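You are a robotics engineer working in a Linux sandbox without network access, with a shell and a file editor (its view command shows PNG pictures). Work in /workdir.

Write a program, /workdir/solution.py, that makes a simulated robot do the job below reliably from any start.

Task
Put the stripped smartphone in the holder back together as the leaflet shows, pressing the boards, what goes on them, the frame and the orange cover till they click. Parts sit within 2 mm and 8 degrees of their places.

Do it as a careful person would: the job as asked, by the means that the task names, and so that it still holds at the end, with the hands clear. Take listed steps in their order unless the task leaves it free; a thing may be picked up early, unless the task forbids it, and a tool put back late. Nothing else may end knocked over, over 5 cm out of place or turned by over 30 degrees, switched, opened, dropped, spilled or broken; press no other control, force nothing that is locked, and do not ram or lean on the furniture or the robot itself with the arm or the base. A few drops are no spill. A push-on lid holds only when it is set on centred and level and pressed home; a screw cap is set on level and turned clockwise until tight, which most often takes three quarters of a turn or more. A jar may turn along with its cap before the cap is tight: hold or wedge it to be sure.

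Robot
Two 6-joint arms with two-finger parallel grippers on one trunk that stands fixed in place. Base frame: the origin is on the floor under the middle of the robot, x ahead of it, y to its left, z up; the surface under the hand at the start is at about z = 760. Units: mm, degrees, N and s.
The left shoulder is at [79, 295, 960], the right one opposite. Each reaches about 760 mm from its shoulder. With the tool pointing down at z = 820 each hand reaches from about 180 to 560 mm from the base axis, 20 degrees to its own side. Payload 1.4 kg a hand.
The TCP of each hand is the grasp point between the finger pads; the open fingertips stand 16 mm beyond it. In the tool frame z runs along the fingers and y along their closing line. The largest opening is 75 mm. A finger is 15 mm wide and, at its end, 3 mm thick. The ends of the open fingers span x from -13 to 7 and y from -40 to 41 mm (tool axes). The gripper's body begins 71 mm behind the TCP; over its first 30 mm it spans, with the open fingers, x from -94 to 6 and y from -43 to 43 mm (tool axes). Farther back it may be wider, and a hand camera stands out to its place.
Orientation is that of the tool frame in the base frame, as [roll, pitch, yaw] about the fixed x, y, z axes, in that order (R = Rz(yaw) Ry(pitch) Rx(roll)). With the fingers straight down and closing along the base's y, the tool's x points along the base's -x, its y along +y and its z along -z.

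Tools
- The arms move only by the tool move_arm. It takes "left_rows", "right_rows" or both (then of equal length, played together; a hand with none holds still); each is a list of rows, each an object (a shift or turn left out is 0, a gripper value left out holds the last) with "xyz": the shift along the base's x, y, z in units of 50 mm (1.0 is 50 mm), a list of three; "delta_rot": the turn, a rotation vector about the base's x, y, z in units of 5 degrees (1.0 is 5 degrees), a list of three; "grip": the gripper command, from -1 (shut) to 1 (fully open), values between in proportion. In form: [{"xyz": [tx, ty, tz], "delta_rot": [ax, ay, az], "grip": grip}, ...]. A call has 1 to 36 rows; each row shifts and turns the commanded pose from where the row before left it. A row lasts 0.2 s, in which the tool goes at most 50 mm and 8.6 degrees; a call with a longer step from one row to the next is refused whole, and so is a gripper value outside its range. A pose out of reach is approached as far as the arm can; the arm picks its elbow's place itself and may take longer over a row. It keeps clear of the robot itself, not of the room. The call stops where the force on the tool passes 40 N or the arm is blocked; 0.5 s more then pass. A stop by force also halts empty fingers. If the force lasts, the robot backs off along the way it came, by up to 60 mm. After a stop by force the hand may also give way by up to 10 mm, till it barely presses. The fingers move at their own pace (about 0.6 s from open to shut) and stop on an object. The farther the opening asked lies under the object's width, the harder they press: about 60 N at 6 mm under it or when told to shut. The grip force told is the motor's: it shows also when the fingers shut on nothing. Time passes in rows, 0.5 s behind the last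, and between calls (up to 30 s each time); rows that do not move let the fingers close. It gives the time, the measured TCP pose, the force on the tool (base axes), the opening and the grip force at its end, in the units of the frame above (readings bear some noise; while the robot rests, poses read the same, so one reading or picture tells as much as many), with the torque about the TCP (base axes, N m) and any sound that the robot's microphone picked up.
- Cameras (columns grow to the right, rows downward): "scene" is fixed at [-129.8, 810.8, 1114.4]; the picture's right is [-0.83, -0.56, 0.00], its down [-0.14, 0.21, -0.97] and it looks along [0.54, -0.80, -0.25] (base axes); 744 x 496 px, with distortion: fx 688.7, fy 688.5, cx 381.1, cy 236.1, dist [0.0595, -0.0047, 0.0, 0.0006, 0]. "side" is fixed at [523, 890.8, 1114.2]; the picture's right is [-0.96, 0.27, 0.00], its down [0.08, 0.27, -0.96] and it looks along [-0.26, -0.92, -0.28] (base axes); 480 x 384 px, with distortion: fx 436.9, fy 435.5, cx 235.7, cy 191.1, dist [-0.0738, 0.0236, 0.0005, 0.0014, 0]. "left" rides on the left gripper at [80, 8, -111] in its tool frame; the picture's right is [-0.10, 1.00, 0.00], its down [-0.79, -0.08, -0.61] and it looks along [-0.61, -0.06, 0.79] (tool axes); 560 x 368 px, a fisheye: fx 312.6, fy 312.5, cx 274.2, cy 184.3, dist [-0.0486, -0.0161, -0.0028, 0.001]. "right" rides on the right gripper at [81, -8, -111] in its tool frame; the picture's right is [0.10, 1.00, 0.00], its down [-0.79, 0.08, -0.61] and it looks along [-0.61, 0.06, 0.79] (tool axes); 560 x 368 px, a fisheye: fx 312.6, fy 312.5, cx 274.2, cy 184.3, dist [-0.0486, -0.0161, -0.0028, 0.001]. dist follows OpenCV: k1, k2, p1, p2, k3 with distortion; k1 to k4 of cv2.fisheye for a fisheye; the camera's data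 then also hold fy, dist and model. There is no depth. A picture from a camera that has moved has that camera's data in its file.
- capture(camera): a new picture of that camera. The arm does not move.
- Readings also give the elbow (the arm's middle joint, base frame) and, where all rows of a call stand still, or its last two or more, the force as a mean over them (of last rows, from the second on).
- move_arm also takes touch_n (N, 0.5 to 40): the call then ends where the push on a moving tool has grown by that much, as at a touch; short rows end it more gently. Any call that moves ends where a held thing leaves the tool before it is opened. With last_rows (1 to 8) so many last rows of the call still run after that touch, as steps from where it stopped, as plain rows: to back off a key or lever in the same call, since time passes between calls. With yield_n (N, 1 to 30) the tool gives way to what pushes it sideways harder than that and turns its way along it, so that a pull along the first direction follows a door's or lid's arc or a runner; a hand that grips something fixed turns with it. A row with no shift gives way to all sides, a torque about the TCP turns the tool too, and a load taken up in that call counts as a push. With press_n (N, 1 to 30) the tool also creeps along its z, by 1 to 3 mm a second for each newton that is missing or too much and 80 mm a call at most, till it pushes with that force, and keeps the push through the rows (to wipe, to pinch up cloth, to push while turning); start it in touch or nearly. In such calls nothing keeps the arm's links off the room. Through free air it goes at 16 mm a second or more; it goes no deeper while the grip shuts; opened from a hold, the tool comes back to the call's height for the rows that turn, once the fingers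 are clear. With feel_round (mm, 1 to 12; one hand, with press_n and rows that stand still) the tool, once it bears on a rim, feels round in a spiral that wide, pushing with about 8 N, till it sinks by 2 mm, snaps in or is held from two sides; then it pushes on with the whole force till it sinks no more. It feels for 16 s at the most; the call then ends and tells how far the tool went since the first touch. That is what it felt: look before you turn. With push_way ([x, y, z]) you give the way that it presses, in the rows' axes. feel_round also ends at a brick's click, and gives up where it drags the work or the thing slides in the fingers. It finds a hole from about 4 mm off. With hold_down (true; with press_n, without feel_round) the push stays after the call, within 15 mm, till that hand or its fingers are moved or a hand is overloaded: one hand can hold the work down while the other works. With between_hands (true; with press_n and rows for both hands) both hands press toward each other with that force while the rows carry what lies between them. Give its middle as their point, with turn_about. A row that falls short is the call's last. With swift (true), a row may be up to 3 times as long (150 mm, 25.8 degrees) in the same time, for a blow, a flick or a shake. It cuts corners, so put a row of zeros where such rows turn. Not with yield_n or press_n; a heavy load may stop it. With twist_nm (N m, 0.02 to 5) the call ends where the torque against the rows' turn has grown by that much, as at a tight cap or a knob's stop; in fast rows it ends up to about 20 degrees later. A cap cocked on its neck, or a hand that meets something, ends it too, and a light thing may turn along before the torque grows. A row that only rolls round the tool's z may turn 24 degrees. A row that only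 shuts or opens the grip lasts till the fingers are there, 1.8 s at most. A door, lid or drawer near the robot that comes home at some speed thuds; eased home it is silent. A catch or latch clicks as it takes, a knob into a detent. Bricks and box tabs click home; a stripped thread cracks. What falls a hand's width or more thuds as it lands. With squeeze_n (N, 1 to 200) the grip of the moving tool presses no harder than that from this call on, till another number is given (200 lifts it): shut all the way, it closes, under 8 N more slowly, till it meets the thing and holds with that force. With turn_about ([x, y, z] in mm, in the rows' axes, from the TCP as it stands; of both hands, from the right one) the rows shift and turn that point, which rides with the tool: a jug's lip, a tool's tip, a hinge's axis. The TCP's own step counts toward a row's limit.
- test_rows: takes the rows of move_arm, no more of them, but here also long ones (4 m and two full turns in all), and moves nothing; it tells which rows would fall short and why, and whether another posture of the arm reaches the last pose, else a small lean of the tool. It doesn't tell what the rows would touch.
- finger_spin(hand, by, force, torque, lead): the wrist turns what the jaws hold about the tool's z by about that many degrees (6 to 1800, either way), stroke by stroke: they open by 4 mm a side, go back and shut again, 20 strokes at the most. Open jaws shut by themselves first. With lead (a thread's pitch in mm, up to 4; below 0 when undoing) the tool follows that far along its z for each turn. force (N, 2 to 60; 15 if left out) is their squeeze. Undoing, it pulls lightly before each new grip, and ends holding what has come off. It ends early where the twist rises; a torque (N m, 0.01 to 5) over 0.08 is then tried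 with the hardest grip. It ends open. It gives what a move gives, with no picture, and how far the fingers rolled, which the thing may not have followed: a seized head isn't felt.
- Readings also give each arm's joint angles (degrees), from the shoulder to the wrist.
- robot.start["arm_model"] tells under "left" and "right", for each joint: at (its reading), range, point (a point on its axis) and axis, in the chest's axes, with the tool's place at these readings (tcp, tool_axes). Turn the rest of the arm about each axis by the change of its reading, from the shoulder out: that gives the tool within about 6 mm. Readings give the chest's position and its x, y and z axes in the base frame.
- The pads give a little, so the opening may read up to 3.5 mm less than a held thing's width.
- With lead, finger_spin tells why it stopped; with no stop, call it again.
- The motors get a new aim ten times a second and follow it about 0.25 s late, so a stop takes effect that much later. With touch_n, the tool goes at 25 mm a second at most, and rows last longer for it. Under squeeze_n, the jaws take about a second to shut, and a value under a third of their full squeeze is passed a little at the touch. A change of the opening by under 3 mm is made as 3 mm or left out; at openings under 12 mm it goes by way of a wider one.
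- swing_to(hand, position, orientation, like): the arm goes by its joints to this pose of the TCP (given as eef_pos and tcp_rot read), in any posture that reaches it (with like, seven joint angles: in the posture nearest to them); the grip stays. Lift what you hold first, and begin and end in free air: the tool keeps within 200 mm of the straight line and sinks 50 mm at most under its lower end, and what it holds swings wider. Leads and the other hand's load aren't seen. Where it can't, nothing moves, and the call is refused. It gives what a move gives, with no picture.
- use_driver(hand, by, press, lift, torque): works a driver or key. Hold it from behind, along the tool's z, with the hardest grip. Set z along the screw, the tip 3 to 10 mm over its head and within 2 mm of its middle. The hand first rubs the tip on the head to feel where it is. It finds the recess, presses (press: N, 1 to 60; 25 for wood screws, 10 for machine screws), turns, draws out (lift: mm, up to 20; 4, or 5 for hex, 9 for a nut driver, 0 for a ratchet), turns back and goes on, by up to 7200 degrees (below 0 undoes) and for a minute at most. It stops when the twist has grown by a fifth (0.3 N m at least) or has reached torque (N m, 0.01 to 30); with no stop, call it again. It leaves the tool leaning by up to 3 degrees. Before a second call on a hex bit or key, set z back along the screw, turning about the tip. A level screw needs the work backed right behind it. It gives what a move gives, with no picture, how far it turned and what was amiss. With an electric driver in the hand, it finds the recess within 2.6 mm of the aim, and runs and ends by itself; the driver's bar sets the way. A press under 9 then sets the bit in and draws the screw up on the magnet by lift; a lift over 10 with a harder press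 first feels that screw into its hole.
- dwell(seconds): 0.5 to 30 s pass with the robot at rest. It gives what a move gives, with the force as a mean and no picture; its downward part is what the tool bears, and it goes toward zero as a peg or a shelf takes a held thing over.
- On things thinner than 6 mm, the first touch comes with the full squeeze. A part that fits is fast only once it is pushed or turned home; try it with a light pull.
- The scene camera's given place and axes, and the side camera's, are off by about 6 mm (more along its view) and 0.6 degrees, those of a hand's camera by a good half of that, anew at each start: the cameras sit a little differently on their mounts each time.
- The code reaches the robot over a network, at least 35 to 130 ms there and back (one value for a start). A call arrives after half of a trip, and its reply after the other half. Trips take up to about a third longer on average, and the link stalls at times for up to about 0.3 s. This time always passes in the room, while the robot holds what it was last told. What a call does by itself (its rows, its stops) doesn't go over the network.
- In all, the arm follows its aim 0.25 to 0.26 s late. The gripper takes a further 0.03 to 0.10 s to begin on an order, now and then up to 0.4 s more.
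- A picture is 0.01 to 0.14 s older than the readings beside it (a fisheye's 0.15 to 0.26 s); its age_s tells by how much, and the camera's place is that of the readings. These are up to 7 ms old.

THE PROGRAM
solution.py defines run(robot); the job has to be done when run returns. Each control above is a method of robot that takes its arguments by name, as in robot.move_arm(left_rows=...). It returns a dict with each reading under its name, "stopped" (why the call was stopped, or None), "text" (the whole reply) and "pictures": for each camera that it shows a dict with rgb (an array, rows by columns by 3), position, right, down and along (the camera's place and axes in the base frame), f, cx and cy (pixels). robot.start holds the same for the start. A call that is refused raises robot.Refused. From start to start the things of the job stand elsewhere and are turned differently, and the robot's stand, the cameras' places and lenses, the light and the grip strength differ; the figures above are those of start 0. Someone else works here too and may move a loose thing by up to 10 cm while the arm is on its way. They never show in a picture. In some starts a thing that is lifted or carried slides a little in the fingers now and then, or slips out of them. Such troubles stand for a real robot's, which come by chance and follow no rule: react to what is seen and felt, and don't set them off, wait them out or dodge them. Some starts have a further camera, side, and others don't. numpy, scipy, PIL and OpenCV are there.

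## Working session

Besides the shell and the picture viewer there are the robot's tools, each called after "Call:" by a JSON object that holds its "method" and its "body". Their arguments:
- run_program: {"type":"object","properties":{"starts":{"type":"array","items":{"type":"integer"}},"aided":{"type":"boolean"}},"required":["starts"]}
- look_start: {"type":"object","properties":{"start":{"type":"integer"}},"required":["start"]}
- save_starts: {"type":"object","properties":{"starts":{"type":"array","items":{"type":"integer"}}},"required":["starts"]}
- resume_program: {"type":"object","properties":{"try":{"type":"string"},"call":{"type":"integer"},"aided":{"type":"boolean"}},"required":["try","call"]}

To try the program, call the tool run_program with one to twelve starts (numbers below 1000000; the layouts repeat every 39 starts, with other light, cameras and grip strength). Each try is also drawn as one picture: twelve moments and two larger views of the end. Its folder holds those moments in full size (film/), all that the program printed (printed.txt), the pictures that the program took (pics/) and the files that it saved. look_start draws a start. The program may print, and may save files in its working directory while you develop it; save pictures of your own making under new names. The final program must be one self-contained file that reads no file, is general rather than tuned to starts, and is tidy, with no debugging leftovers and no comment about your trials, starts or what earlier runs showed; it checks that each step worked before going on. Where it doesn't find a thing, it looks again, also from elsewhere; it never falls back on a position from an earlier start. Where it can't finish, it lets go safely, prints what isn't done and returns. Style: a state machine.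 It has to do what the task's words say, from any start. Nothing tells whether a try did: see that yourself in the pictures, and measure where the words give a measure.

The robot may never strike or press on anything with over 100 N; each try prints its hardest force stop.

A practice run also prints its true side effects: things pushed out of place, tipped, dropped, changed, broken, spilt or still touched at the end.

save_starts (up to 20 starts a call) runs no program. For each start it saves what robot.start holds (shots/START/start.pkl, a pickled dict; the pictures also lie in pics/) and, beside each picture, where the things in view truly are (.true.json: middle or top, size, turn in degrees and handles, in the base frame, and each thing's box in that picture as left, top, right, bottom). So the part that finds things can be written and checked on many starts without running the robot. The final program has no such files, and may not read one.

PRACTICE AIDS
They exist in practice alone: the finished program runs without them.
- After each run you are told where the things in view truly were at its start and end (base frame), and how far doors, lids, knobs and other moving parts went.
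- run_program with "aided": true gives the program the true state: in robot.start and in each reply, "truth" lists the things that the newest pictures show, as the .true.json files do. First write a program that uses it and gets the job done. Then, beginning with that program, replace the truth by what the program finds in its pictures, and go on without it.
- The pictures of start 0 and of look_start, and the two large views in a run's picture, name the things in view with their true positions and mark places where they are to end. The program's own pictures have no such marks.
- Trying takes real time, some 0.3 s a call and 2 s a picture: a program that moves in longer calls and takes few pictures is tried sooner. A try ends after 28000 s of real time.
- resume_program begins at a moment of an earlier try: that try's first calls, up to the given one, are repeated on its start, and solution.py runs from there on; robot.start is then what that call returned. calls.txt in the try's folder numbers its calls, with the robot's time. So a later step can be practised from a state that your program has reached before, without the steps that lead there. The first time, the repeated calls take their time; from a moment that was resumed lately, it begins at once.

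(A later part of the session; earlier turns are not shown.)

```bash
cd /workdir/dev/src; cat 10_geometry.py 20_shapes.py 25_parts.py
```

```text
import copy
import enum
import functools
import itertools
import math
from collections import Counter
from dataclasses import dataclass, replace

import cv2
import numpy as np
from scipy.spatial.transform import Rotation

cv2.setNumThreads(1)
DEG = math.pi / 180


# ---------------------------------------------------------------- geometry

def pose(rotation=None, place=(0, 0, 0)):
    m = np.eye(4)
    if rotation is not None:
        m[:3, :3] = rotation
    m[:3, 3] = place
    return m


def shift(x=0.0, y=0.0, z=0.0):
    return pose(None, (x, y, z))


def inverse(m):
    return pose(m[:3, :3].T, -m[:3, :3].T @ m[:3, 3])


def apply(m, points):
    return np.asarray(points, float) @ m[:3, :3].T + m[:3, 3]


def spin(axis, angle):
    """Rotation matrix about a unit axis (radians)."""
    x, y, z = axis
    c, s = math.cos(angle), math.sin(angle)
    t = 1 - c
    return np.array([[t * x * x + c, t * x * y - s * z, t * x * z + s * y],
                     [t * x * y + s * z, t * y * y + c, t * y * z - s * x],
                     [t * x * z - s * y, t * y * z + s * x, t * z * z + c]])


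def turn(axis, degrees):
    """Pose that turns about the x, y or z axis."""
    return pose(spin(np.eye(3)["xyz".index(axis)], degrees * DEG))


def from_vector(vector):
    angle = math.sqrt(vector @ vector)
    return spin(vector / angle, angle) if angle > 1e-12 else np.eye(3)


def to_vector(rotation):
    return cv2.Rodrigues(np.ascontiguousarray(rotation))[0].ravel() if np.trace(rotation) < 2.99 else \
        0.5 * np.array([rotation[2, 1] - rotation[1, 2], rotation[0, 2] - rotation[2, 0],
                        rotation[1, 0] - rotation[0, 1]]) * (1 + (3 - np.trace(rotation)) / 6)


def from_twist(twist):
    return pose(from_vector(twist[3:]), twist[:3])


def to_twist(m):
    return np.concatenate([m[:3, 3], to_vector(m[:3, :3])])


def miss_between(a, b):
    """The shift and turn that lead from one pose to another, in the outer frame's axes."""
    return np.concatenate([b[:3, 3] - a[:3, 3], to_vector(b[:3, :3] @ a[:3, :3].T)])


def apart(a, b):
    """Distance (mm) and angle (degrees) between two poses."""
    twist = to_twist(inverse(a) @ b)
    return np.linalg.norm(twist[:3]), np.linalg.norm(twist[3:]) / DEG


def heading(m):
    return math.atan2(m[1, 0], m[0, 0]) / DEG


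def unit(vector):
    vector = np.asarray(vector, float)
    return vector / (np.linalg.norm(vector, axis=-1, keepdims=True) + 1e-12)


def certainty(mm, degrees):
    """Information matrix of a pose that is known to within these spreads."""
    spread = np.concatenate([np.broadcast_to(mm, 3), np.broadcast_to(degrees, 3) * DEG])
    return np.diag(spread ** -2.0)


FINGERS_DOWN = pose(np.diag([-1.0, 1.0, -1.0]))


def hand_pose(place, bearing=0.0, lean=0.0):
    """The hand with its fingers closing level, leaning its tips out towards a bearing."""
    return shift(*place) @ turn("z", bearing) @ turn("y", -lean) @ FINGERS_DOWN


# ---------------------------------------------------------------- edge models
# An edge model has a row for each sample point: place, direction, the way into the face that it
# bounds, the colour step expected on entering that face (zero: any), and the normals of the two
# faces that meet there.

UP = np.array([0.0, 0.0, 1.0])
ANY = (0, 0, 0)
BLUE, YELLOW, DARK, WOOD = np.array([[45, 130, 160], [200, 160, 40], [65, 65, 68], [150, 115, 50.0]])


def edge(a, b, inward, step=ANY, faces=(UP, UP), gap=2.0, trim=1.0):
    a, b = np.array(a, float), np.array(b, float)
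    length = np.linalg.norm(b - a)
    trim = min(trim, length / 3)
    along = np.linspace(trim, length - trim, max(2, round((length - 2 * trim) / gap) + 1))
    rest = np.concatenate([unit(b - a), inward, unit(step), *faces])
    return np.hstack([a + along[:, None] * unit(b - a), np.tile(rest, (len(along), 1))])


def outline(x0, x1, y0, y1, z, step=ANY, gap=2.0, trim=1.0):
    """The four edges of a level rectangle."""
    more = dict(step=step, gap=gap, trim=trim)
    return np.vstack([edge((x0, y0, z), (x0, y1, z), (1, 0, 0), **more),
                      edge((x1, y0, z), (x1, y1, z), (-1, 0, 0), **more),
                      edge((x0, y0, z), (x1, y0, z), (0, 1, 0), **more),
                      edge((x0, y1, z), (x1, y1, z), (0, -1, 0), **more)])


def moved(edges, m):
    vectors = edges.reshape(-1, 6, 3).copy()
    vectors[:, [0, 1, 2, 4, 5]] = vectors[:, [0, 1, 2, 4, 5]] @ m[:3, :3].T
    vectors[:, 0] += m[:3, 3]
    return vectors.reshape(-1, 18)


# ---------------------------------------------------------------- the bench
# The mat frame has its origin on the mat under the holder's middle, x away from the robot,
# y along the phone towards its camera end and z up.

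TABLE_Z, TABLE_EDGE, STAND_Z = -6.0, -220.0, 6.8
MAT = (-190.2, 79.9, -330.8, 330.8)
JAWS = [(30.9, 35.95, -21.25, 21.25), (-35.95, -30.9, -21.25, 21.25),
        (-16.3, 16.3, 71.5, 76.53), (-16.3, 16.3, -76.53, -71.5)]
JAW_Z = 19.3
HOLDER = (39.92, 88.0, 15.58)
FLOOR_Z = 19.5
TRAVEL_Z = 68.0
STAND_FRONT, STAND_TOP, PILLAR = 167.0, 855.0, 85.0     # the robot's stand and the radius of a shoulder on it
LEAFLET_FOOT, LEAFLET_NORMAL, LEAFLET_SPAN = np.array([83.0, 0, -3]), np.array([-0.866, 0, 0.5]), (-170, 260)
LEAFLET_CORNERS = np.array([[LEAFLET_FOOT[0] + x, y, z] for x, z in ((0, -3), (35, 57), (200, -3)) for y in LEAFLET_SPAN])
HOLDER_CORNERS = np.array([[x * sx, y * sy, z] for sx, sy in itertools.product((-1, 1), repeat=2)
                           for x, y, z in ((*HOLDER[:2], 0), HOLDER, (36, 77, 22))])
KNOB_CORNERS = np.array(list(itertools.product((-10, 10), (-112, -88), (0, 19))), float)


def bench_edges():
    x, y, z = HOLDER
    x0, x1, y0, y1 = MAT
    rows = [outline(*jaw, JAW_Z, YELLOW - DARK, gap=1.5) for jaw in JAWS]
    for inward, a, b in (((-1, 0, 0), (x, -y, z), (x, y, z)), ((0, 1, 0), (-x, -y, z), (x, -y, z)),
                         ((0, -1, 0), (-x, y, z), (x, y, z))):
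        rows.append(edge(a, b, inward, DARK - BLUE, (np.array(inward),) * 2, gap=3.0, trim=3.0))
    for inward, a, b, beyond in (((-1, 0, 0), (x1, y0, 0), (x1, y1, 0), WOOD),
                                 ((1, 0, 0), (x0, y0, 0), (x0, y1, 0), DARK),
                                 ((0, 1, 0), (x0, y0, 0), (x1, y0, 0), DARK),
                                 ((0, -1, 0), (x0, y1, 0), (x1, y1, 0), DARK)):
        rows.append(edge(a, b, inward, BLUE - beyond, gap=7.0, trim=15.0))
    return np.vstack(rows)


BENCH_EDGES = bench_edges()

# ---------------------------------------------------------------- the hand
# In the tool frame the straight side of the fingers faces the camera (+x), and they flare out
# on the other side.

TIP_Z, TIP_HALF, TIP_THICK = 15.9, 6.0, 2.7
TIP = np.array([0, 0, TIP_Z])
FULL_OPENING = 75.0
WRIST, WRIST_LINK = np.array([-44, 0, -166.3]), 74.0      # where the last two axes meet, and how far behind the one before lies
HAND_HULL = np.array([[x, y, z] for x, z, half in ((6, -58, 55), (-94, -60, 55), (-98, -130, 45), (-90, -200, 50),
                                                   (0, -200, 50), (102, -110, 24), (82, -92, 24))
                      for y in (-half, half)])
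FINGER_SECTIONS = [(TIP_Z, -TIP_HALF, TIP_THICK), (1, -18, 5.2), (-12.3, -30, 7.5), (-28, -48, 14), (-45, -70, 21),
                   (-60, -90, 23)]      # z, the flared side's x, thickness


def finger_corners(opening, side):
    return np.array([[x, side * (opening / 2 + y), z] for z, back, thick in FINGER_SECTIONS
                     for x in (TIP_HALF, back) for y in (0, thick)])


def finger_edges(opening):
    rows = []
    for side in (-1, 1):
        inner_tip, outer_tip, knee, root, back_tip, flare = (np.array([
            [5.7, 0, 14.75], [6.06, 2.69, 15.44], [6.18, 7.51, -12.28], [6.26, 21.08, -45], [-6.18, -0.1, 13.95],
            [-30.9, 0.78, -14]]) + [0, opening / 2, 0]) * [1, side, 1]
        front, inner = np.eye(3)[0], np.array([0, -side, 0])
        for a, b, inward, face in ((outer_tip, knee, inner, front), (knee, root, inner, front),
                                   (inner_tip, outer_tip, -UP, front), (inner_tip, back_tip, -UP, inner),
                                   (back_tip, flare, front, inner)):
            rows.append(edge(a, b, inward, (-0.4, -1, -1), (face, face), gap=1.6, trim=1.5))
    return np.vstack(rows)


# ---------------------------------------------------------------- the parts
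# A part's frame has its origin under its middle and, once it is seated, the mat frame's axes.

class Paint(enum.Enum):
    """Brightness against the mat's (log), red over green, green over blue; then their spreads."""
    MAT = (-0.2, -0.22, -0.065, 0.35, 0.055, 0.03)
    TABLE = (-1.2, 0.035, 0.04, 0.3, 0.04, 0.035)
    WOOD = (-0.1, 0.13, 0.25, 0.4, 0.04, 0.06)
    RED = (-0.28, 0.31, 0.02, 0.3, 0.09, 0.04)
    AMBER = (-0.1, 0.17, 0.135, 0.35, 0.05, 0.045)
    ORANGE = (-0.2, 0.27, 0.125, 0.4, 0.055, 0.04)
    BLACK = (-0.85, -0.01, 0.0, 0.4, 0.05, 0.04)
    GREY = (-0.45, -0.01, 0.01, 0.35, 0.045, 0.04)
    STEEL = (0.0, 0.01, 0.025, 0.45, 0.04, 0.035)
    WHITE = (0.4, 0.0, 0.02, 0.35, 0.045, 0.04)
    GOLD = (0.1, 0.08, 0.16, 0.5, 0.045, 0.06)
    YELLOW = (0.05, 0.1, 0.26, 0.35, 0.045, 0.09)
    BLUE = (-0.3, -0.07, -0.14, 0.3, 0.045, 0.045)
    GREEN = (-0.45, -0.19, 0.14, 0.4, 0.11, 0.07)
    NAVY = (-0.5, -0.06, -0.07, 0.4, 0.06, 0.06)
    SHADOW = (-1.5, -0.12, -0.04, 0.5, 0.08, 0.04)
    DIM_WHITE = (-0.35, -0.04, 0.0, 0.35, 0.06, 0.04)
    DIM_ORANGE = (-0.75, 0.18, 0.11, 0.4, 0.07, 0.05)
    MIRROR = (-0.6, -0.2, -0.045, 0.4, 0.09, 0.035)

    @property
    def rgb(self):
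        light, warm, green = self.value[:3]
        return math.exp(light) * (1 + np.array([2 * warm + green, green - warm, -warm - 2 * green]))


PAINTS = list(Paint)
TINTS = np.float32([paint.value for paint in PAINTS]).reshape(-1, 2, 3)


@dataclass
class Shape:
    """A block, a disc or a flat patch on a part; one without paint is a hole."""
    size: tuple
    z: tuple
    paint: Paint
    side: Paint = None
    at: tuple = (0.0, 0.0)
    corner: float = 0.0
    solid: bool = True

    def covers(self, points, margin=0.0):
        beyond = np.abs(points[:, :2] - self.at) - np.array(self.size) / 2 + self.corner
        return np.linalg.norm(np.maximum(beyond, 0), axis=1) + np.minimum(beyond.max(1), 0) < self.corner + margin

    def rim(self, gap):
        """Points round its outline, and their outward normals."""
        flat, points, normals = np.array(self.size) / 2 - self.corner, [], []
        trim = 0 if self.corner else 0.9
        for normal in np.array([[1, 0], [0, 1], [-1, 0], [0, -1]]):
            across = normal[::-1] * [-1, 1]
            out, half = abs(flat @ normal), abs(flat @ across)
            if half > trim:
                for along in np.linspace(trim - half, half - trim, max(2, int(2 * half / gap))):
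                    points.append((out + self.corner) * normal + along * across)
                    normals.append(normal)
            count = math.ceil(self.corner * math.pi / 2 / gap)
            for angle in (np.arange(count) + 0.5) * math.pi / 2 / max(count, 1):
                normals.append(normal * math.cos(angle) + across * math.sin(angle))
                points.append(out * normal + half * across + self.corner * normals[-1])
        return np.array(points) + self.at, np.column_stack([normals, np.zeros(len(normals))])


def patch(size, z, paint, at=(0.0, 0.0), corner=0.0):
    return Shape(size, (z, z), paint, None, at, corner, False)


def spot(width, z, paint, at=(0.0, 0.0)):
    return patch((width, width), z, paint, at, width / 2)


def socket(size, at, board):
    """The low wall round a seat on a board."""
    return [Shape((size[0] + 2.5, size[1] + 2.5), (2, 3.1), Paint.WHITE, None, at), patch(size, 2.85, board, at)]


@dataclass
class Grip:
    """Two opposite faces: their normal's axis, their middle, how far apart and how long and high they are."""
    axis: int
    middle: tuple
    width: float
    length: float
    z: tuple
    floor: float        # the fingers stay this far over the part's underside at its seat
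    cost: float = 0.0


class Guide(enum.Enum):
    """What leads a part into its seat; the value is the way to draw its low corner, outwards or inwards."""
    POCKET = 1
    NOTHING = 0
    LID = -1


class Part:
    """A part with its seat (on the phone or on a board), the height of the rim round that, and where to press it."""

    def __init__(self, name, shapes, seat, symmetry, rim, grips=None, floor=0.0, on=None, guide=Guide.POCKET,
                 clicks=True, press=(0, 0, 0), on_stand=False, jack=False):
        self.name, self.shapes, self.symmetry, self.on, self.clicks = name, shapes, symmetry, on, clicks
        self.seat, self.rim, self.guide, self.on_stand = shift(*seat), rim, guide, on_stand
        self.press_at, self.press_opening = np.array(press[:2], float), press[2]
        self.jack = jack        # only a hole in its +y face tells its ends apart
        solids = [shape for shape in shapes if shape.solid]
        self.half = np.max([np.abs(s.at) + np.array(s.size) / 2 for s in solids], axis=0)
        self.height = max(s.z[1] for s in solids)
        self.radius = np.linalg.norm(self.half)
        self.small = self.radius < 12
        self.middle = np.array([0, 0, self.height / 2])
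        self.corners = np.array(list(itertools.product(*zip(-self.half, self.half), (0, self.height))))
        self.skirt = np.array([[*point, min(self.height, 3)] for point in Shape(2 * self.half, (0, 0), None).rim(1.5)[0]])
        self.blocks = np.array([[[*(s.at + k * np.array(s.size) / 2), z] for k, z in zip((-1, 1), s.z)] for s in solids])
        self.grips = grips or [Grip(axis, (0, 0), 2 * self.half[axis], 2 * self.half[1 - axis], (0, self.height), floor)
                               for axis in (0, 1) if 2 * self.half[axis] < FULL_OPENING - 10]
        self.edges = np.vstack([rows for shape in shapes for rows in self.edges_of(shape)])
        self.samples = np.vstack([rows for shape in shapes if shape.paint for rows in self.samples_of(shape)])

    def edges_of(self, shape):
        points, outward = shape.rim(1.2 if self.radius < 20 else 2.0)
        below = [s.paint for s in self.shapes[:self.shapes.index(shape)] if s.covers(np.array([shape.at]))[0]]
        step = unit(shape.paint.rgb - below[-1].rgb) if below and shape.paint and below[-1] else ANY
        each = np.ones((len(points), 1))
        along = np.cross(UP, outward)
        yield np.hstack([points, each * shape.z[1], along, -outward, each * step, each * UP, each * UP])
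        if shape.side:
            facing = outward - 0.25 * UP
            yield np.hstack([points, each * shape.z[0], along, each * UP, each * ANY, facing, facing])
            yield np.hstack([points, each * shape.z[0], along, -outward, each * ANY, each * -UP, each * -UP])

    def samples_of(self, shape):
        """Rows of place, normal, area and paint over its faces."""
        def rows(points, z, normals, area, paint):
            return np.column_stack(np.broadcast_arrays(*points.T, z, *np.transpose(normals), area, PAINTS.index(paint)))
        size, gap = np.array(shape.size), max(1.1, math.sqrt(np.prod(shape.size)) / 9)
        counts = np.ceil(size / gap).astype(int)
        grid = (np.indices(counts).reshape(2, -1).T + 0.5) / counts * size - size / 2 + shape.at
        grid = grid[shape.covers(grid)]
        later = self.shapes[self.shapes.index(shape) + 1:]
        bare = ~np.any([s.covers(grid) for s in later] + [np.zeros(len(grid), bool)], axis=0)
        yield rows(grid[bare], shape.z[1], UP, np.prod(size / counts), shape.paint)
        if shape.side:
            yield rows(grid, shape.z[0], -UP, np.prod(size / counts), shape.paint)
            points, outward = shape.rim(1.5 * gap)
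            for part in (0.3, 0.7):
                yield rows(points, np.interp(part, (0, 1), shape.z), outward, 0.75 * gap * np.ptp(shape.z), shape.side)

    def edges_from(self, eye):
        """The edges that the part itself doesn't hide from a place in its frame."""
        points = self.edges[:, None, :3]
        way = unit(eye - points) + 1e-9
        inset = np.array([0.5, 0.5, 0.3])
        a, b = (self.blocks[:, 0] + inset - points) / way, (self.blocks[:, 1] - inset - points) / way
        hidden = np.maximum(np.minimum(a, b).max(2), 0.6) < np.maximum(a, b).min(2)
        return self.edges[~hidden.any(1)]

    def turns(self):
        """The turns about its z that leave it as it is."""
        return [turn("z", 360 * i / self.symmetry) for i in range(self.symmetry)]

    def facings(self):
        """The rotations that lay it on each of its faces, the upright one first."""
        sides = [turn("x", 90), turn("x", 180)] + [turn("y", 90)] * (self.symmetry < 4)
        return [np.eye(4)] + sides * int(self.small)


def make_parts():
    """The parts in the leaflet's order."""
    p = Paint
    loose = dict(rim=2.1, floor=2.6, clicks=False)
    logic = Part("logic board", [
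        Shape((50, 34.5), (0, 2), p.NAVY, p.SHADOW), *socket((13.1, 15.2), (13.15, -7.85), p.NAVY),
        *socket((15.2, 14.2), (-11.5, -6.7), p.NAVY), *socket((10.2, 10.2), (12.0, 10.7), p.NAVY),
        *socket((12.2, 12.2), (-12.5, 10.2), p.NAVY),
        *[Shape((3.5, 12.05), (2, 6.55), p.STEEL, None, (x, 0.1)) for x in (-23.27, 23.27)]],
        (0, 30.7, FLOOR_Z), 1, 2.1, on_stand=True,
        grips=[Grip(0, (0, 0.1), 50, 12, (2, 6.5), 3.0)] + [Grip(1, (x, 0.1), 12, 3.5, (2, 6.5), 3.4, 3) for x in (-23.3, 23.3)])
    charging = Part("charging board", [
        Shape((28.1, 21.3), (0, 2), p.GREEN, p.SHADOW), *socket((12.2, 18.3), (-7.02, -0.36), p.GREEN),
        Shape((7, 6.85), (2, 5.55), p.WHITE, None, (6.75, -7.9))],
        (-5.6, -53.5, FLOOR_Z), 1, 2.1, on_stand=True, press=(-1, 2, 0),
        grips=[Grip(axis, (6.75, -7.9), 7, 7, (2, 5.5), floor) for axis, floor in ((0, 3.3), (1, 2.7))])
    return [
        Part("headphone module", [Shape((7.9, 12.9), (0, 5.7), p.WHITE, p.DIM_WHITE),
                                  *[patch((5.85, 1.55), 5.9, p.GOLD, (0, y)) for y in (-3.63, 0, 3.63)]],
             (17, 57.8, FLOOR_Z), 1, jack=True, **loose),
        Part("selfie camera", [Shape((9.1, 9.1), (0, 5.0), p.AMBER, p.DIM_ORANGE), spot(5.85, 5.25, p.BLACK)],
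             (-17, 59.5, FLOOR_Z), 4, **loose),
        Part("earpiece", [Shape((13.95, 6.95), (0, 4.95), p.BLACK, p.SHADOW), patch((11.4, 4.9), 5.15, p.RED)],
             (0, 61, FLOOR_Z), 2, **loose),
        Part("vibration motor", [Shape((9.85, 9.85), (0, 5.1), p.WHITE, p.MIRROR, corner=4.925), spot(6.6, 5.25, p.BLUE)],
             (17.5, -55.5, FLOOR_Z), 12, **loose),
        charging, logic,
        Part("sim reader", [Shape((13.1, 15.1), (0, 3.7), p.WHITE, p.DIM_WHITE), patch((7.9, 8.9), 3.9, p.RED),
                            patch((4.7, 5.3), 3.95, p.GOLD)],
             (13.15, -7.85, 2), 2, 1.6, floor=1.6, on=logic, on_stand=True),
        Part("shield can", [Shape((15.0, 14.05), (0, 3.7), p.GOLD, p.GREEN)],
             (-11.6, -8.2, 2), 2, 1.6, floor=1.6, on=logic, on_stand=True),
        Part("wide camera", [Shape((10, 10), (0, 5.15), p.BLACK, p.SHADOW), spot(5.8, 5.9, p.BLUE), spot(2.8, 5.9, p.BLACK)],
             (12.0, 10.7, 2), 4, 1.6, floor=2.4, on=logic),
        Part("main camera", [Shape((11.9, 11.9), (0, 6.75), p.WHITE, p.MIRROR), spot(9.65, 7.15, p.BLACK)],
             (-12.5, 10.2, 2), 4, 1.6, floor=3.4, on=logic),
        Part("loudspeaker", [Shape((11.9, 18), (0, 5.2), p.GREY, p.SHADOW), patch((8.5, 13.3), 5.6, p.STEEL)],
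             (-6.7, -0.6, 2), 2, 1.6, floor=2.3, on=charging),
        Part("battery", [Shape((48, 52), (0, 5.85), p.WHITE, p.DIM_WHITE), patch((48, 4.4), 5.9, p.YELLOW, (0, 23.8))],
             (0, -15.1, FLOOR_Z), 1, **loose),
        Part("link strip", [Shape((7.2, 60.2), (4.3, 5.27), p.AMBER),
                            *[Shape((6.3, 5.1), (0, 5.55), p.WHITE, p.SHADOW, (0, y)) for y in (-33.33, 33.33)]],
             (1.4, -14.7, FLOOR_Z + 2), 2, 1.6, guide=Guide.NOTHING, press=(0, 0, 64),
             grips=[Grip(0, (0, 0), 7, 30, (4.3, 5.3), 3.3), Grip(0, (0, -33.3), 7, 6, (0, 5.5), 2, 1)]),
        Part("connector clip", [Shape((18.6, 9.1), (1.4, 2.35), p.STEEL),
                                *[Shape((5.6, 8.9), (0, 3.6), p.STEEL, p.MIRROR, (x, 0)) for x in (-12.1, 12.1)],
                                *[spot(1.85, 3.7, p.BLACK, (x, 0)) for x in (-12.0, 12.0)]],
             (1.4, -11.7, 5.7), 2, 0.8, floor=1.0, on=logic, guide=Guide.NOTHING, on_stand=True),
        Part("mid frame", [Shape((55.6, 137), (0, 10.5), p.GREY, p.SHADOW, corner=7.2), patch((53, 53.9), 10.5, None, (0, -14.95)),
                           patch((36.6, 13.4), 10.7, p.WHITE, (0, 23.66)), spot(10.7, 10.5, None, (-12.5, 40.75)),
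                           spot(8.7, 10.5, None, (12.1, 41.25))],
             (0, 0, FLOOR_Z), 1, 4.0, floor=4.0, guide=Guide.LID, press=(0, -13, 66)),
        Part("rear cover", [Shape((59.05, 140), (0, 10.3), p.ORANGE, p.DIM_ORANGE, corner=9.3),
                            patch((41.9, 17.9), 10.7, p.BLACK, (0, 40.73), 5.2)],
             (0, 0, FLOOR_Z + 1), 1, 7.0, floor=4.0, guide=Guide.LID, press=(0, 0, 40))]
```

```bash
cd /workdir/dev/src; cat 30_view.py 35_find.py
```

```text
# ---------------------------------------------------------------- pictures

class View:
    """A picture with its lens and its camera's pose."""

    def __init__(self, picture):
        self.rgb = picture["rgb"]
        self.focal = np.array([picture["f"], picture.get("fy", picture["f"])])
        self.centre = np.array([picture["cx"], picture["cy"]])
        self.dist = np.array(picture.get("dist", np.zeros(5)), float)
        self.fisheye = picture.get("model") == "fisheye"
        axes = np.array([picture["right"], picture["down"], picture["along"]]).T
        self.camera = pose(Rotation.from_matrix(axes).as_matrix(), picture["position"])
        self.free = np.zeros(self.rgb.shape[:2], bool)
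        self.free[4:-4, 4:-4] = True
        self.q = self.opening = self.hand = None

    def tints(self):
        """Its colours as Paint gives them, with the mat as the standard of light."""
        image = self.rgb.astype(np.float32)
        mat = (blueness(image) > 0.9) & self.free
        if mat.sum() < 200:
            mat = self.free
        else:
            cast = np.median(image[mat][:, 1] / image[mat][:, 2]) / 0.84
            image *= np.float32([1 / cast, 1, cast])
        light = image[..., 1:].mean(2)
        total, share = (cv2.GaussianBlur(cv2.resize(np.float32(a), None, fx=1 / 8, fy=1 / 8, interpolation=cv2.INTER_AREA),
                                         (0, 0), 3) for a in (light * mat, mat))
        level = cv2.resize((total + 0.02 * np.median(light[mat])) / (share + 0.02), light.shape[::-1])
        red, green, blue = np.moveaxis(image / (level[..., None] + 1), 2, 0)
        whole = red + green + blue + 0.2
        return np.dstack([np.log(whole / 3), (red - green) / whole, (green - blue) / whole]).astype(np.float32)

    @property
    def eye(self):
        return self.camera[:3, 3]

    def lens(self, points):
        """Pixels of points in the camera's frame."""
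        k, flat, depth = self.dist, points[..., :2], points[..., 2:]
        if self.fisheye:
            radius = np.linalg.norm(flat, axis=-1, keepdims=True) + 1e-9
            angle = np.minimum(np.arctan2(radius, depth), 1.3)
            a2 = angle * angle
            flat = flat * angle * (1 + a2 * (k[0] + a2 * (k[1] + a2 * (k[2] + a2 * k[3])))) / radius
        else:
            flat = np.clip(flat / np.maximum(depth, 1e-3), -1.2, 1.2)
            r2 = (flat * flat).sum(-1, keepdims=True)
            flat = flat * (1 + r2 * (k[0] + r2 * k[1]))
        return flat * self.focal + self.centre

    def pixels(self, points):
        return self.lens(apply(inverse(self.camera), points))

    def shows(self, pixels):
        rows, columns = self.free.shape
        u = np.clip(np.rint(pixels[..., 0]).astype(int), 0, columns - 1)
        v = np.clip(np.rint(pixels[..., 1]).astype(int), 0, rows - 1)
        return self.free[v, u]

    def colours(self, pixels, image=None):
        flat = pixels.astype(np.float32).reshape(-1, pixels.shape[-2], 2)
        image = self.rgb.astype(np.float32) if image is None else image
        parts = [cv2.remap(image, flat[i:i + 30000], None, cv2.INTER_LINEAR) for i in range(0, len(flat), 30000)]
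        return np.concatenate(parts).reshape(*pixels.shape[:-1], -1)

    def plan(self, x, y, z):
        """Colours on a level grid (rows x, columns y), and where they are seen."""
        pixels = self.pixels(np.stack(np.broadcast_arrays(x[:, None], y[None], z), -1))
        return self.colours(pixels), self.shows(pixels)

    def hide_hand(self, mount, margin, cargo=()):
        """Leaves out what the fingers, and any convex things in them, cover."""
        hidden = np.zeros(self.free.shape, np.uint8)
        fingers = [finger_corners(self.opening, side) for side in (-1, 1)]
        for piece in [*(f[:12] for f in fingers), *(f[8:] for f in fingers), *cargo]:
            corners = self.lens(apply(inverse(mount), piece))
            cv2.fillConvexPoly(hidden, cv2.convexHull(np.rint(16 * corners).astype(np.int32)), 1, shift=4)
        hidden = cv2.dilate(hidden, cv2.getStructuringElement(cv2.MORPH_ELLIPSE, (2 * margin + 1,) * 2))
        v, u = np.indices(hidden.shape)
        self.free = (hidden == 0) & (np.hypot(u - self.centre[0], v - self.centre[1]) < 0.9 * self.focal[0])
        self.free &= (v > 3) & (v < self.centre[1] + 0.3 * self.focal[1]) & (u > 3) & (u < u.max() - 3)


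def find_edges(view, placed, edges, reach):
    """Looks across each visible model edge for the picture's edge.

    Returns its offsets (pixels), their strengths, and the offsets' slopes for a twist of the model.
    """
    to_camera = inverse(view.camera) @ placed
    sight = unit(inverse(to_camera)[:3, 3] - edges[:, :3])
    edges = edges[((sight * edges[:, 12:15]).sum(1) > 0.03) | ((sight * edges[:, 15:18]).sum(1) > 0.03)]
    points = apply(to_camera, edges[:, :3])
    pixels = view.lens(points)
    seen = view.shows(pixels)
    edges, points, pixels = edges[seen], points[seen], pixels[seen]
    if not len(edges):
        return np.zeros(0), np.zeros(0), np.zeros((0, 6))
    slopes = np.stack([view.lens(points + 0.01 * axis) - pixels for axis in to_camera[:3, :3].T], 1) / 0.01
    along = unit((slopes * edges[:, 3:6, None]).sum(1))
    across = np.stack([-along[:, 1], along[:, 0]], 1)
    across *= np.where(((slopes * edges[:, 6:9, None]).sum(1) * across).sum(1) < 0, -1, 1)[:, None]
    steps = np.arange(-reach - 1, reach + 1.01, 0.5)
    grid = (pixels[:, None, None] + steps[:, None, None] * across[:, None, None]
            + np.array([-1.0, 0, 1])[:, None] * along[:, None, None]).astype(np.float32)
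    profile = cv2.remap(view.rgb.astype(np.float32), grid.reshape(len(edges), -1, 2), None, cv2.INTER_CUBIC)
    profile = profile.reshape(len(edges), len(steps), 3, 3).mean(2)
    change, steps = profile[:, 2:] - profile[:, :-2], steps[1:-1]
    size = np.linalg.norm(change, axis=2) + 1e-6
    expected = np.maximum((change * edges[:, None, 9:12]).sum(2), 0) ** 2 / size
    response = np.where(edges[:, 9:12].any(1)[:, None], expected, size)
    before, middle, after = response[:, :-2], response[:, 1:-1], response[:, 2:]
    merit = np.where((middle >= before) & (middle >= after), middle, 0) * np.exp(-0.5 * (steps[1:-1] / reach) ** 2)
    best = np.arange(len(edges)), merit.argmax(1)
    a, b, c = before[best], middle[best], after[best]
    offsets = steps[1:-1][best[1]] + 0.25 * np.clip((a - c) / (a - 2 * b + c - 1e-9), -1, 1)
    slopes = (slopes * across[:, None]).sum(2)
    return offsets, np.where(merit[best] > 0, b, 0), np.hstack([slopes, np.cross(edges[:, :3], slopes)])


@dataclass
class Fit:
    pose: np.ndarray
    information: np.ndarray
    matched: float      # how many sample points lie on an edge of the picture
    share: float        # and what part of the visible ones that is
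    resemblance: float = 0.0


def fit_edges(sights, start, information, reaches, expected=None):
    """The pose at which edge models lie best on their pictures; sights are (view, edges) pairs."""
    expected = start if expected is None else expected
    placed, total, matched, count = start, information, 0.0, 0
    for reach in reaches:
        offsets, strengths, slopes = map(np.concatenate, zip(*(
            find_edges(view, placed, edges, reach) for view, edges in sights)))
        trust = strengths ** 2 / (strengths ** 2 + 6.0 ** 2)
        strayed, twist = to_twist(inverse(expected) @ placed), np.zeros(6)
        for width in (0.8, 0.6, 0.4, 0.3, 0.3):
            weights = 4 * trust / (1 + ((offsets - slopes @ twist) / max(width * reach, 0.5)) ** 2) ** 2
            total = (slopes * weights[:, None]).T @ slopes + information
            twist = np.linalg.solve(total, slopes.T @ (weights * offsets) - information @ strayed)
        placed = placed @ from_twist(twist)
        matched, count = (trust * (np.abs(offsets - slopes @ twist) < 0.7)).sum(), len(offsets)
    return Fit(placed, total, matched, matched / max(count, 1))


def blueness(colours):
    """From 0 to 1: how much a colour is the mat's."""
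    red, green, blue = np.moveaxis(colours, -1, 0)
    cool = (np.minimum(green, blue) - red) / (np.maximum(green, blue) + 25)
    even = green / (blue + 1)
    return np.clip((cool - 0.14) / 0.14, 0, 1) * np.clip((even - 0.58) / 0.1, 0, 1) * np.clip((1.25 - even) / 0.15, 0, 1)


def find_mat(views, height):
    """The mat frame in the base frame, roughly, from pictures whose cameras are in the base frame."""
    cell, best = 5.0, (0.0, None)
    x, y = np.arange(-100, 1100, cell), np.arange(-800, 800, cell)
    votes = np.zeros((len(x), len(y)), np.float32)
    for view in views:
        colours, seen = view.plan(x, y, height)
        blue = blueness(colours)
        votes += seen * (blue - 0.5 * (1 - blue) * (colours[..., 0] > 1.3 * colours[..., 2] + 10) - 0.1)
    u, v = np.meshgrid(np.arange(-50, 51) * cell, np.arange(-80, 81) * cell, indexing="ij")
    for bearing in range(-12, 13, 2):
        local = apply(turn("z", -bearing), np.stack([u, v, 0 * u], -1))
        depth = np.minimum.reduce([local[..., 0] - MAT[0], MAT[1] - local[..., 0],
                                   local[..., 1] - MAT[2], MAT[3] - local[..., 1]])
        pattern = (np.clip(depth / cell, -1, 1) * (depth > -40)).astype(np.float32)
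        scores = cv2.matchTemplate(votes, pattern, cv2.TM_CCORR) / (pattern > 0).sum()
        i, j = np.unravel_index(scores.argmax(), scores.shape)
        if scores[i, j] > best[0]:
            best = scores[i, j], shift(x[i + 50], y[j + 80], height) @ turn("z", bearing)
    return best[1] if best[0] > 0.25 else None


def find_bench(view):
    """Guesses at the bench's pose in a view whose camera pose may be far off."""
    cell = 2.0
    x, y = np.arange(-260, 150, cell), np.arange(-400, 400, cell)
    u, v = np.meshgrid(x[20:-20], y[20:-20], indexing="ij")
    low, low_seen = view.plan(x, y, 0.0)
    high, high_seen = view.plan(x, y, JAW_Z)
    blue = (blueness(low) - 0.5) * low_seen
    yellow = np.clip(5 * (high[..., 1] - high[..., 2]) / (high.sum(-1) + 30), 0, 1) * high_seen
    guesses = []
    for bearing in (-6, -3, 0, 3, 6):
        a, b, _ = np.moveaxis(apply(turn("z", -bearing), np.stack([u, v, 0 * u], -1)), -1, 0)
        depth = np.minimum.reduce([a - MAT[0], MAT[1] - a, b - MAT[2], MAT[3] - b])
        jaws = sum(((a > x0 - 1) & (a < x1 + 1) & (b > y0) & (b < y1)) for x0, x1, y0, y1 in JAWS).astype(np.float32)
        patterns = ((blue, np.clip(depth / 6, -1, 1) * (np.abs(depth) < 25)),
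                    (yellow, 12 * (cv2.GaussianBlur(jaws, (0, 0), 1) - cv2.GaussianBlur(jaws, (0, 0), 3))))
        scores = [cv2.matchTemplate(image.astype(np.float32), pattern.astype(np.float32), cv2.TM_CCORR)
                  for image, pattern in patterns]
        for score in (scores[0] + scores[1], scores[1]):
            i, j = np.unravel_index(score.argmax(), score.shape)
            guesses.append(shift((i - 20) * cell, (j - 20) * cell) @ turn("z", bearing))
    return guesses


# ---------------------------------------------------------------- finding parts

def over_mat(points):
    """How far points lie within the mat's outline (negative outside)."""
    x, y = points[..., 0], points[..., 1]
    return np.minimum(np.minimum(x - MAT[0], MAT[1] - x), np.minimum(y - MAT[2], MAT[3] - y))


def over_holder(point, margin=0.0):
    return bool(np.all(np.abs(point[:2]) < np.array(HOLDER[:2]) + margin))


def likeness(tint, paint):
    """From 0 to 1: how much tints are those of a paint, given by its number."""
    return np.exp(-0.5 * (((tint - TINTS[paint, 0]) / TINTS[paint, 1]) ** 2).sum(-1))


class Plan:
    """A view as seen from straight above, with each cell's evidence for each paint."""

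    def __init__(self, view, middle, reach, cell, hidden=(), height=0.0):
        self.eye, self.cell, self.height = view.eye, cell, height
        x, y = (np.arange(m - r, m + r, cell) for m, r in zip(middle[:2], np.broadcast_to(reach, 2)))
        self.origin = np.array([x[0], y[0]])
        grid = np.stack(np.broadcast_arrays(x[:, None], y[None], height), -1)
        pixels = view.pixels(grid)
        self.tint, self.seen = view.colours(pixels, view.tints), view.shows(pixels)
        self.seen[[0, -1]] = self.seen[:, [0, -1]] = False
        ground = self.eye + (grid - self.eye) * self.eye[2] / (self.eye[2] - height)
        depth = over_mat(ground)
        mat, table, wood = (likeness(self.tint, PAINTS.index(p)) for p in (Paint.MAT, Paint.TABLE, Paint.WOOD))
        self.plain = np.maximum(mat * (depth > -8), (depth < 6) * np.maximum(table, wood))
        self.plain[self.cover(HOLDER_CORNERS)] = 0.08
        self.seen &= (ground[..., 0] > TABLE_EDGE) & ~self.cover(LEAFLET_CORNERS)
        for corners in hidden:
            self.seen &= ~self.cover(corners)
        self.layers = {}

    def cells(self, points):
        scale = (self.eye[2] - self.height) / (self.eye[2] - points[..., 2:])
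        return (self.eye[:2] + (points[..., :2] - self.eye[:2]) * scale - self.origin) / self.cell

    def cover(self, points):
        """The cells behind a convex thing."""
        mask = np.zeros(self.seen.shape, np.uint8)
        cv2.fillConvexPoly(mask, cv2.convexHull(np.rint(self.cells(points)[:, ::-1]).astype(np.int32)), 1)
        return mask > 0

    def evidence(self, paint):
        if paint not in self.layers:
            self.layers[paint] = self.seen * np.log((likeness(self.tint, paint) + 0.015) / (self.plain + 0.04))
        return self.layers[paint]

    def weigh(self, part, poses, shifts):
        """The evidence for a part at each pose (rows) moved by each level shift (columns), and how much of it is seen."""
        paints, layer = np.unique(part.samples[:, 7].astype(int), return_inverse=True)
        layers = np.float32([self.evidence(paint) for paint in paints])
        scores, shares = np.zeros((2, len(poses), len(shifts)))
        for row, placed in enumerate(poses):
            points, normals = apply(placed, part.samples[:, :3]), part.samples[:, 3:6] @ placed[:3, :3].T
            sight = self.eye - points - [*shifts.mean(0), 0]
            areas = part.samples[:, 6] * (sight * normals).sum(1) / sight[:, 2] * np.where(normals[:, 2] > 0.5, 1, 0.5)
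            facing = areas > 0.1 * part.samples[:, 6]
            points, areas = points[facing], areas[facing] / areas[facing].sum()
            scale, cells = (self.eye[2] - self.height) / (self.eye[2] - points[:, 2]) / self.cell, self.cells(points)
            u, v = (np.clip((cells[:, i] + shifts[:, i, None] * scale + 0.5).astype(int), 0, size - 1)
                    for i, size in enumerate(self.seen.shape))
            scores[row], shares[row] = layers[layer[facing], u, v] @ areas, self.seen[u, v] @ areas
        return scores, shares


class Chart(Plan):
    """The whole bench from straight above, pieced together from many views."""

    def __init__(self, views, paints, hidden):
        self.layers, total = dict.fromkeys(paints, 0.0), 1e-6
        for view in views:
            plan = Plan(view, (-60, 0), (165, 370), 1.6, hidden, 5.0)
            places = np.moveaxis(np.indices(plan.seen.shape), 0, -1) * plan.cell + plan.origin
            weight = plan.seen * (200 ** 2 / (((places - view.eye[:2]) ** 2).sum(-1) + view.eye[2] ** 2)) ** 2
            total = total + weight
            for paint in paints:
                self.layers[paint] = self.layers[paint] + weight * plan.evidence(paint)
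        self.layers = {paint: np.float32(layer / total) for paint, layer in self.layers.items()}
        self.eye, self.cell, self.height, self.origin = np.array([0, 0, 1e6]), plan.cell, plan.height, plan.origin
        self.seen = total > 0.02

    def likely_places(self, part, facing, count):
        """Where a part that lies on this face may be."""
        best = np.max([self.layers[paint] for paint in set(part.samples[:, 7].astype(int))], axis=0)
        blurred = cv2.GaussianBlur(np.maximum(best, 0), (0, 0), max(1.0, 0.4 * min(part.half) / self.cell))
        stride = int(np.clip(min(part.half) / 4, 1, 3))
        places = np.argwhere(blurred[::stride, ::stride] > 0.12) * stride * self.cell + self.origin
        if not len(places):
            return []
        places = places[::1 + len(places) // 2500]
        poses = [resting(part, turn("z", bearing) @ facing, (0, 0), 0.0) for bearing in bearings_of(part, facing)]
        scores, found = self.weigh(part, poses, places)[0].max(0), []
        while len(found) < count and scores.max() > -0.3:
            found.append(places[scores.argmax()])
            scores[np.linalg.norm(places - found[-1], axis=1) < max(12, 0.6 * part.radius)] = -math.inf
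        return found


def bearings_of(part, facing):
    """Enough bearings to try for a part on this face."""
    span = 360 / part.symmetry if abs(facing[2, 2]) > 0.5 else 360
    return np.linspace(0, span, math.ceil(span / min(20, 300 / part.radius)), endpoint=False)


def levels_at(part, place, reach):
    """The heights of what may bear a part near a place; None stands for leaning on the mat's edge."""
    depth = over_mat(np.asarray(place))
    if over_holder(place):
        return [FLOOR_Z - 3, FLOOR_Z + 1, FLOOR_Z + 6]
    return ([0.0] * int(depth > -reach) + [TABLE_Z] * int(depth < reach - min(part.half))
            + [None] * int(-part.radius - reach < depth < reach) + [STAND_Z] * int(part.on_stand and depth > 0))


def resting(part, facing, place, level):
    """The pose of a part with this rotation whose middle is over a place."""
    rotation, corners = facing[:3, :3], part.corners - part.middle
    if level is None:
        beyond = np.array([MAT[0] - place[0], place[0] - MAT[1], MAT[2] - place[1], place[1] - MAT[3]])
        outward = np.array([[-1, 0, 0], [1, 0, 0], [0, -1, 0], [0, 1, 0]])[beyond.argmax()]
        extent, thickness, tilt = (corners @ rotation.T @ outward).max(), (corners @ rotation[2]).max(), 0.0
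        for _ in range(4):
            tilt = min(50 * DEG, math.atan2(-TABLE_Z, beyond.max() + extent * math.cos(tilt) - thickness * math.sin(tilt)))
        rotation, level = spin(np.cross(UP, outward), tilt) @ rotation, TABLE_Z
    return shift(place[0], place[1], level - (corners @ rotation[2]).min()) @ pose(rotation) @ shift(*-part.middle)


@dataclass
class Find:
    score: float
    pose: np.ndarray
    level: float


def plans_about(views, part, place, reach, hidden=(), count=3):
    """Plans round a place from the views that show it best."""
    ring = np.array([[place[0] + x, place[1] + y, 5.0] for x, y in itertools.product(np.linspace(-1, 1, 3) * part.radius, repeat=2)])
    merits = [view.shows(view.pixels(ring)).mean() * (200 / np.linalg.norm(view.eye - ring[4])) ** 2 for view in views]
    return [Plan(views[i], place, part.radius + reach + (50 if over_holder(place, 20) else 24), 0.6 if part.small else 1.1, hidden)
            for i in np.argsort(merits)[::-1][:count] if merits[i] > 0.25 * max(merits) > 0]


def search(plans, part, around, reach, bearings, facing, level):
    """The best pose of a part within reach of a place, and the evidence for it."""
    step = np.clip(min(part.half) / 3, 1.4, 4)
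    spread = step * np.arange(-(reach // step), reach // step + 1)
    shifts = np.stack(np.meshgrid(spread, spread), -1).reshape(-1, 2)
    fine = np.stack(np.meshgrid(*[np.linspace(-1, 1, 5)] * 2), -1).reshape(-1, 2)
    around, swing = np.array(around[:2], float), np.ptp(bearings) / max(len(bearings) - 1, 1)
    for _ in range(3):
        poses = [resting(part, turn("z", bearing) @ facing, around, level) for bearing in bearings]
        scores, shares = np.sum([plan.weigh(part, poses, shifts) for plan in plans], axis=0)
        scores /= np.maximum(shares, 0.9)
        i, j = np.unravel_index(scores.argmax(), scores.shape)
        around += shifts[j]
        found = Find(scores[i, j], shift(*shifts[j]) @ poses[i], level)
        bearings, shifts = bearings[i] + swing * np.linspace(-0.7, 0.7, 3 if part.small else 5), step * fine
        step, swing = step / 2.5, swing / 2.5
    depth = over_mat(around)
    if level == 0 and depth < -1.5 or level is None and depth > 2.5 or level == TABLE_Z and depth > 2 - min(part.half):
        found.score -= 0.5      # it couldn't lie so
    return found


def search_lies(plans, part, place, reach, facings):
    """The best way for a part to lie near a place; the plain ways are preferred."""
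    finds = []
    for facing, level in itertools.product(facings, levels_at(part, place, reach) if plans else []):
        finds.append(search(plans, part, place, reach, bearings_of(part, facing), facing, level))
        finds[-1].score -= 0.2 * (facing[2, 2] < 0.5) + 0.1 * (level is None) + 0.15 * (part.on_stand and level != STAND_Z)
    return max(finds, key=lambda find: find.score, default=Find(-math.inf, None, None))


def silhouette(part, placed, margin=1.5):
    return apply(placed, part.corners + margin * np.sign(part.corners - part.middle) * [1, 1, 0.3])


def take_stock(views, parts, hidden, shunned):
    """Finds these parts in the views, the large ones first; shunned are (part, place) pairs known to be wrong."""
    found, hidden = {}, list(hidden)
    for least, all_faces, small in ((0.9, False, False), (1.2, False, True), (0.7, True, True)):
        missing = [part for part in parts if part not in found and (small or not part.small)]
        if not missing:
            continue
        chart = Chart(views, {int(paint) for part in missing for paint in part.samples[:, 7]}, hidden)
        offers = []
        for part in missing:
            facings, places = part.facings()[:4 if all_faces else 1], []
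            for facing in facings:
                for place in chart.likely_places(part, facing, 3 if part.small else 2):
                    if all(np.linalg.norm(place - other) > 8 for other in places + [at for p, at in shunned if p is part]):
                        places.append(place)
            for place in places:
                reach = 7 if part.small else 10
                offers.append((search_lies(plans_about(views, part, place, reach, hidden), part, place, reach, facings), part))
        offers = [offer for offer in offers if offer[0].score > least]
        for find, part in sorted(offers, key=lambda offer: -offer[0].score * offer[1].half.prod() ** 0.3):
            middle = apply(find.pose, part.middle)[None]
            if part not in found and all(gap_to(middle, [(other.pose, p.blocks)]) > 2 for p, other in found.items()):
                found[part] = find
                hidden.append(silhouette(part, find.pose))
    return found


def fit_part(views, part, start, information, reaches=(3, 2, 1.5), expected=None):
    sights = [(view, part.edges_from(apply(inverse(start), view.eye))) for view in views]
    return fit_edges(sights, start, information, reaches, expected)


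def lying(placed, rise, tilt):
    """Information matrix of a part that lies on something, with its height and tilt known so well."""
    to_outer = np.kron(np.eye(2), placed[:3, :3])
    return to_outer.T @ certainty((2, 2, rise), (tilt, tilt, 8)) @ to_outer


def lies_flat(placed):
    return np.abs(placed[2, :3]).max() > math.cos(1.5 * DEG)


def fit_lying(views, part, start):
    """The pose of a part on the bench, from a rough one."""
    if not lies_flat(start):
        return fit_part(views, part, start, lying(start, 1.2, 8 if part.small else 3), (4, 3, 2, 1.5)).pose
    flat = fit_part(views, part, start, lying(start, 0.03, 0.05))
    free = flat if part.small else fit_part(views, part, flat.pose, lying(start, 2, 3), (6, 4, 2.5, 1.5))
    return free.pose if free.matched > 1.15 * flat.matched + 5 else flat.pose


def resemblance(views, part, placed):
    """From 0 to 1: how well the pictures' colours match those of a part at a pose."""
    points, normals = apply(placed, part.samples[:, :3]), part.samples[:, 3:6] @ placed[:3, :3].T
    total, seen = 0.0, 1e-6
    for view in views:
        pixels = view.pixels(points)
        areas = part.samples[:, 6] * np.maximum((unit(view.eye - points) * normals).sum(1), 0) * view.shows(pixels)
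        areas *= np.where(part.samples[:, 5] > 0.5, 1, 0.3)
        total += likeness(view.colours(pixels[None], view.tints)[0], part.samples[:, 7].astype(int)) ** 0.3 @ areas
        seen += areas.sum()
    return total / seen


def best_fit(views, part, expected, information, nudges):
    """The best of several edge fits, begun at these shifts from where a part is expected."""
    fits = [fit_part(views, part, expected @ shift(*nudge), information, (2.5, 1.5, 1.5), expected) for nudge in nudges]
    for fit in fits:
        fit.resemblance = resemblance(views, part, fit.pose)
    return max(fits, key=lambda f: (f.share + 0.1) * (f.resemblance + 0.1) * (1 - 0.01 * apart(expected, f.pose)[0] ** 2))


def jack_end(views, part, placed):
    """1 or -1 for the end of a part that has the hole; 0 where the views don't tell."""
    votes = 0.0
    for view, end in itertools.product(views, (1, -1)):
        middle = np.array([0, end * part.half[1], 0.48 * part.height])
        sight = apply(inverse(placed), view.eye) - middle
        size = sight[1] * end / (sight @ sight) * view.focal[0]       # pixels a millimetre on that face
        points = middle + np.array([[x, 0, z] for x in (0, -2.8, 2.8) for z in (-0.6, 0, 0.6)])
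        pixels = view.pixels(apply(placed, points))
        if size > 0.55 and view.shows(pixels).all():
            light = view.colours(pixels[None])[0].sum(1).reshape(3, 3).mean(1) + 10
            votes += end * size * np.clip(4 * (0.72 - light[0] / light[1:].mean()), -1, 1)
    return int(np.sign(votes)) if abs(votes) > 0.5 else 0
```

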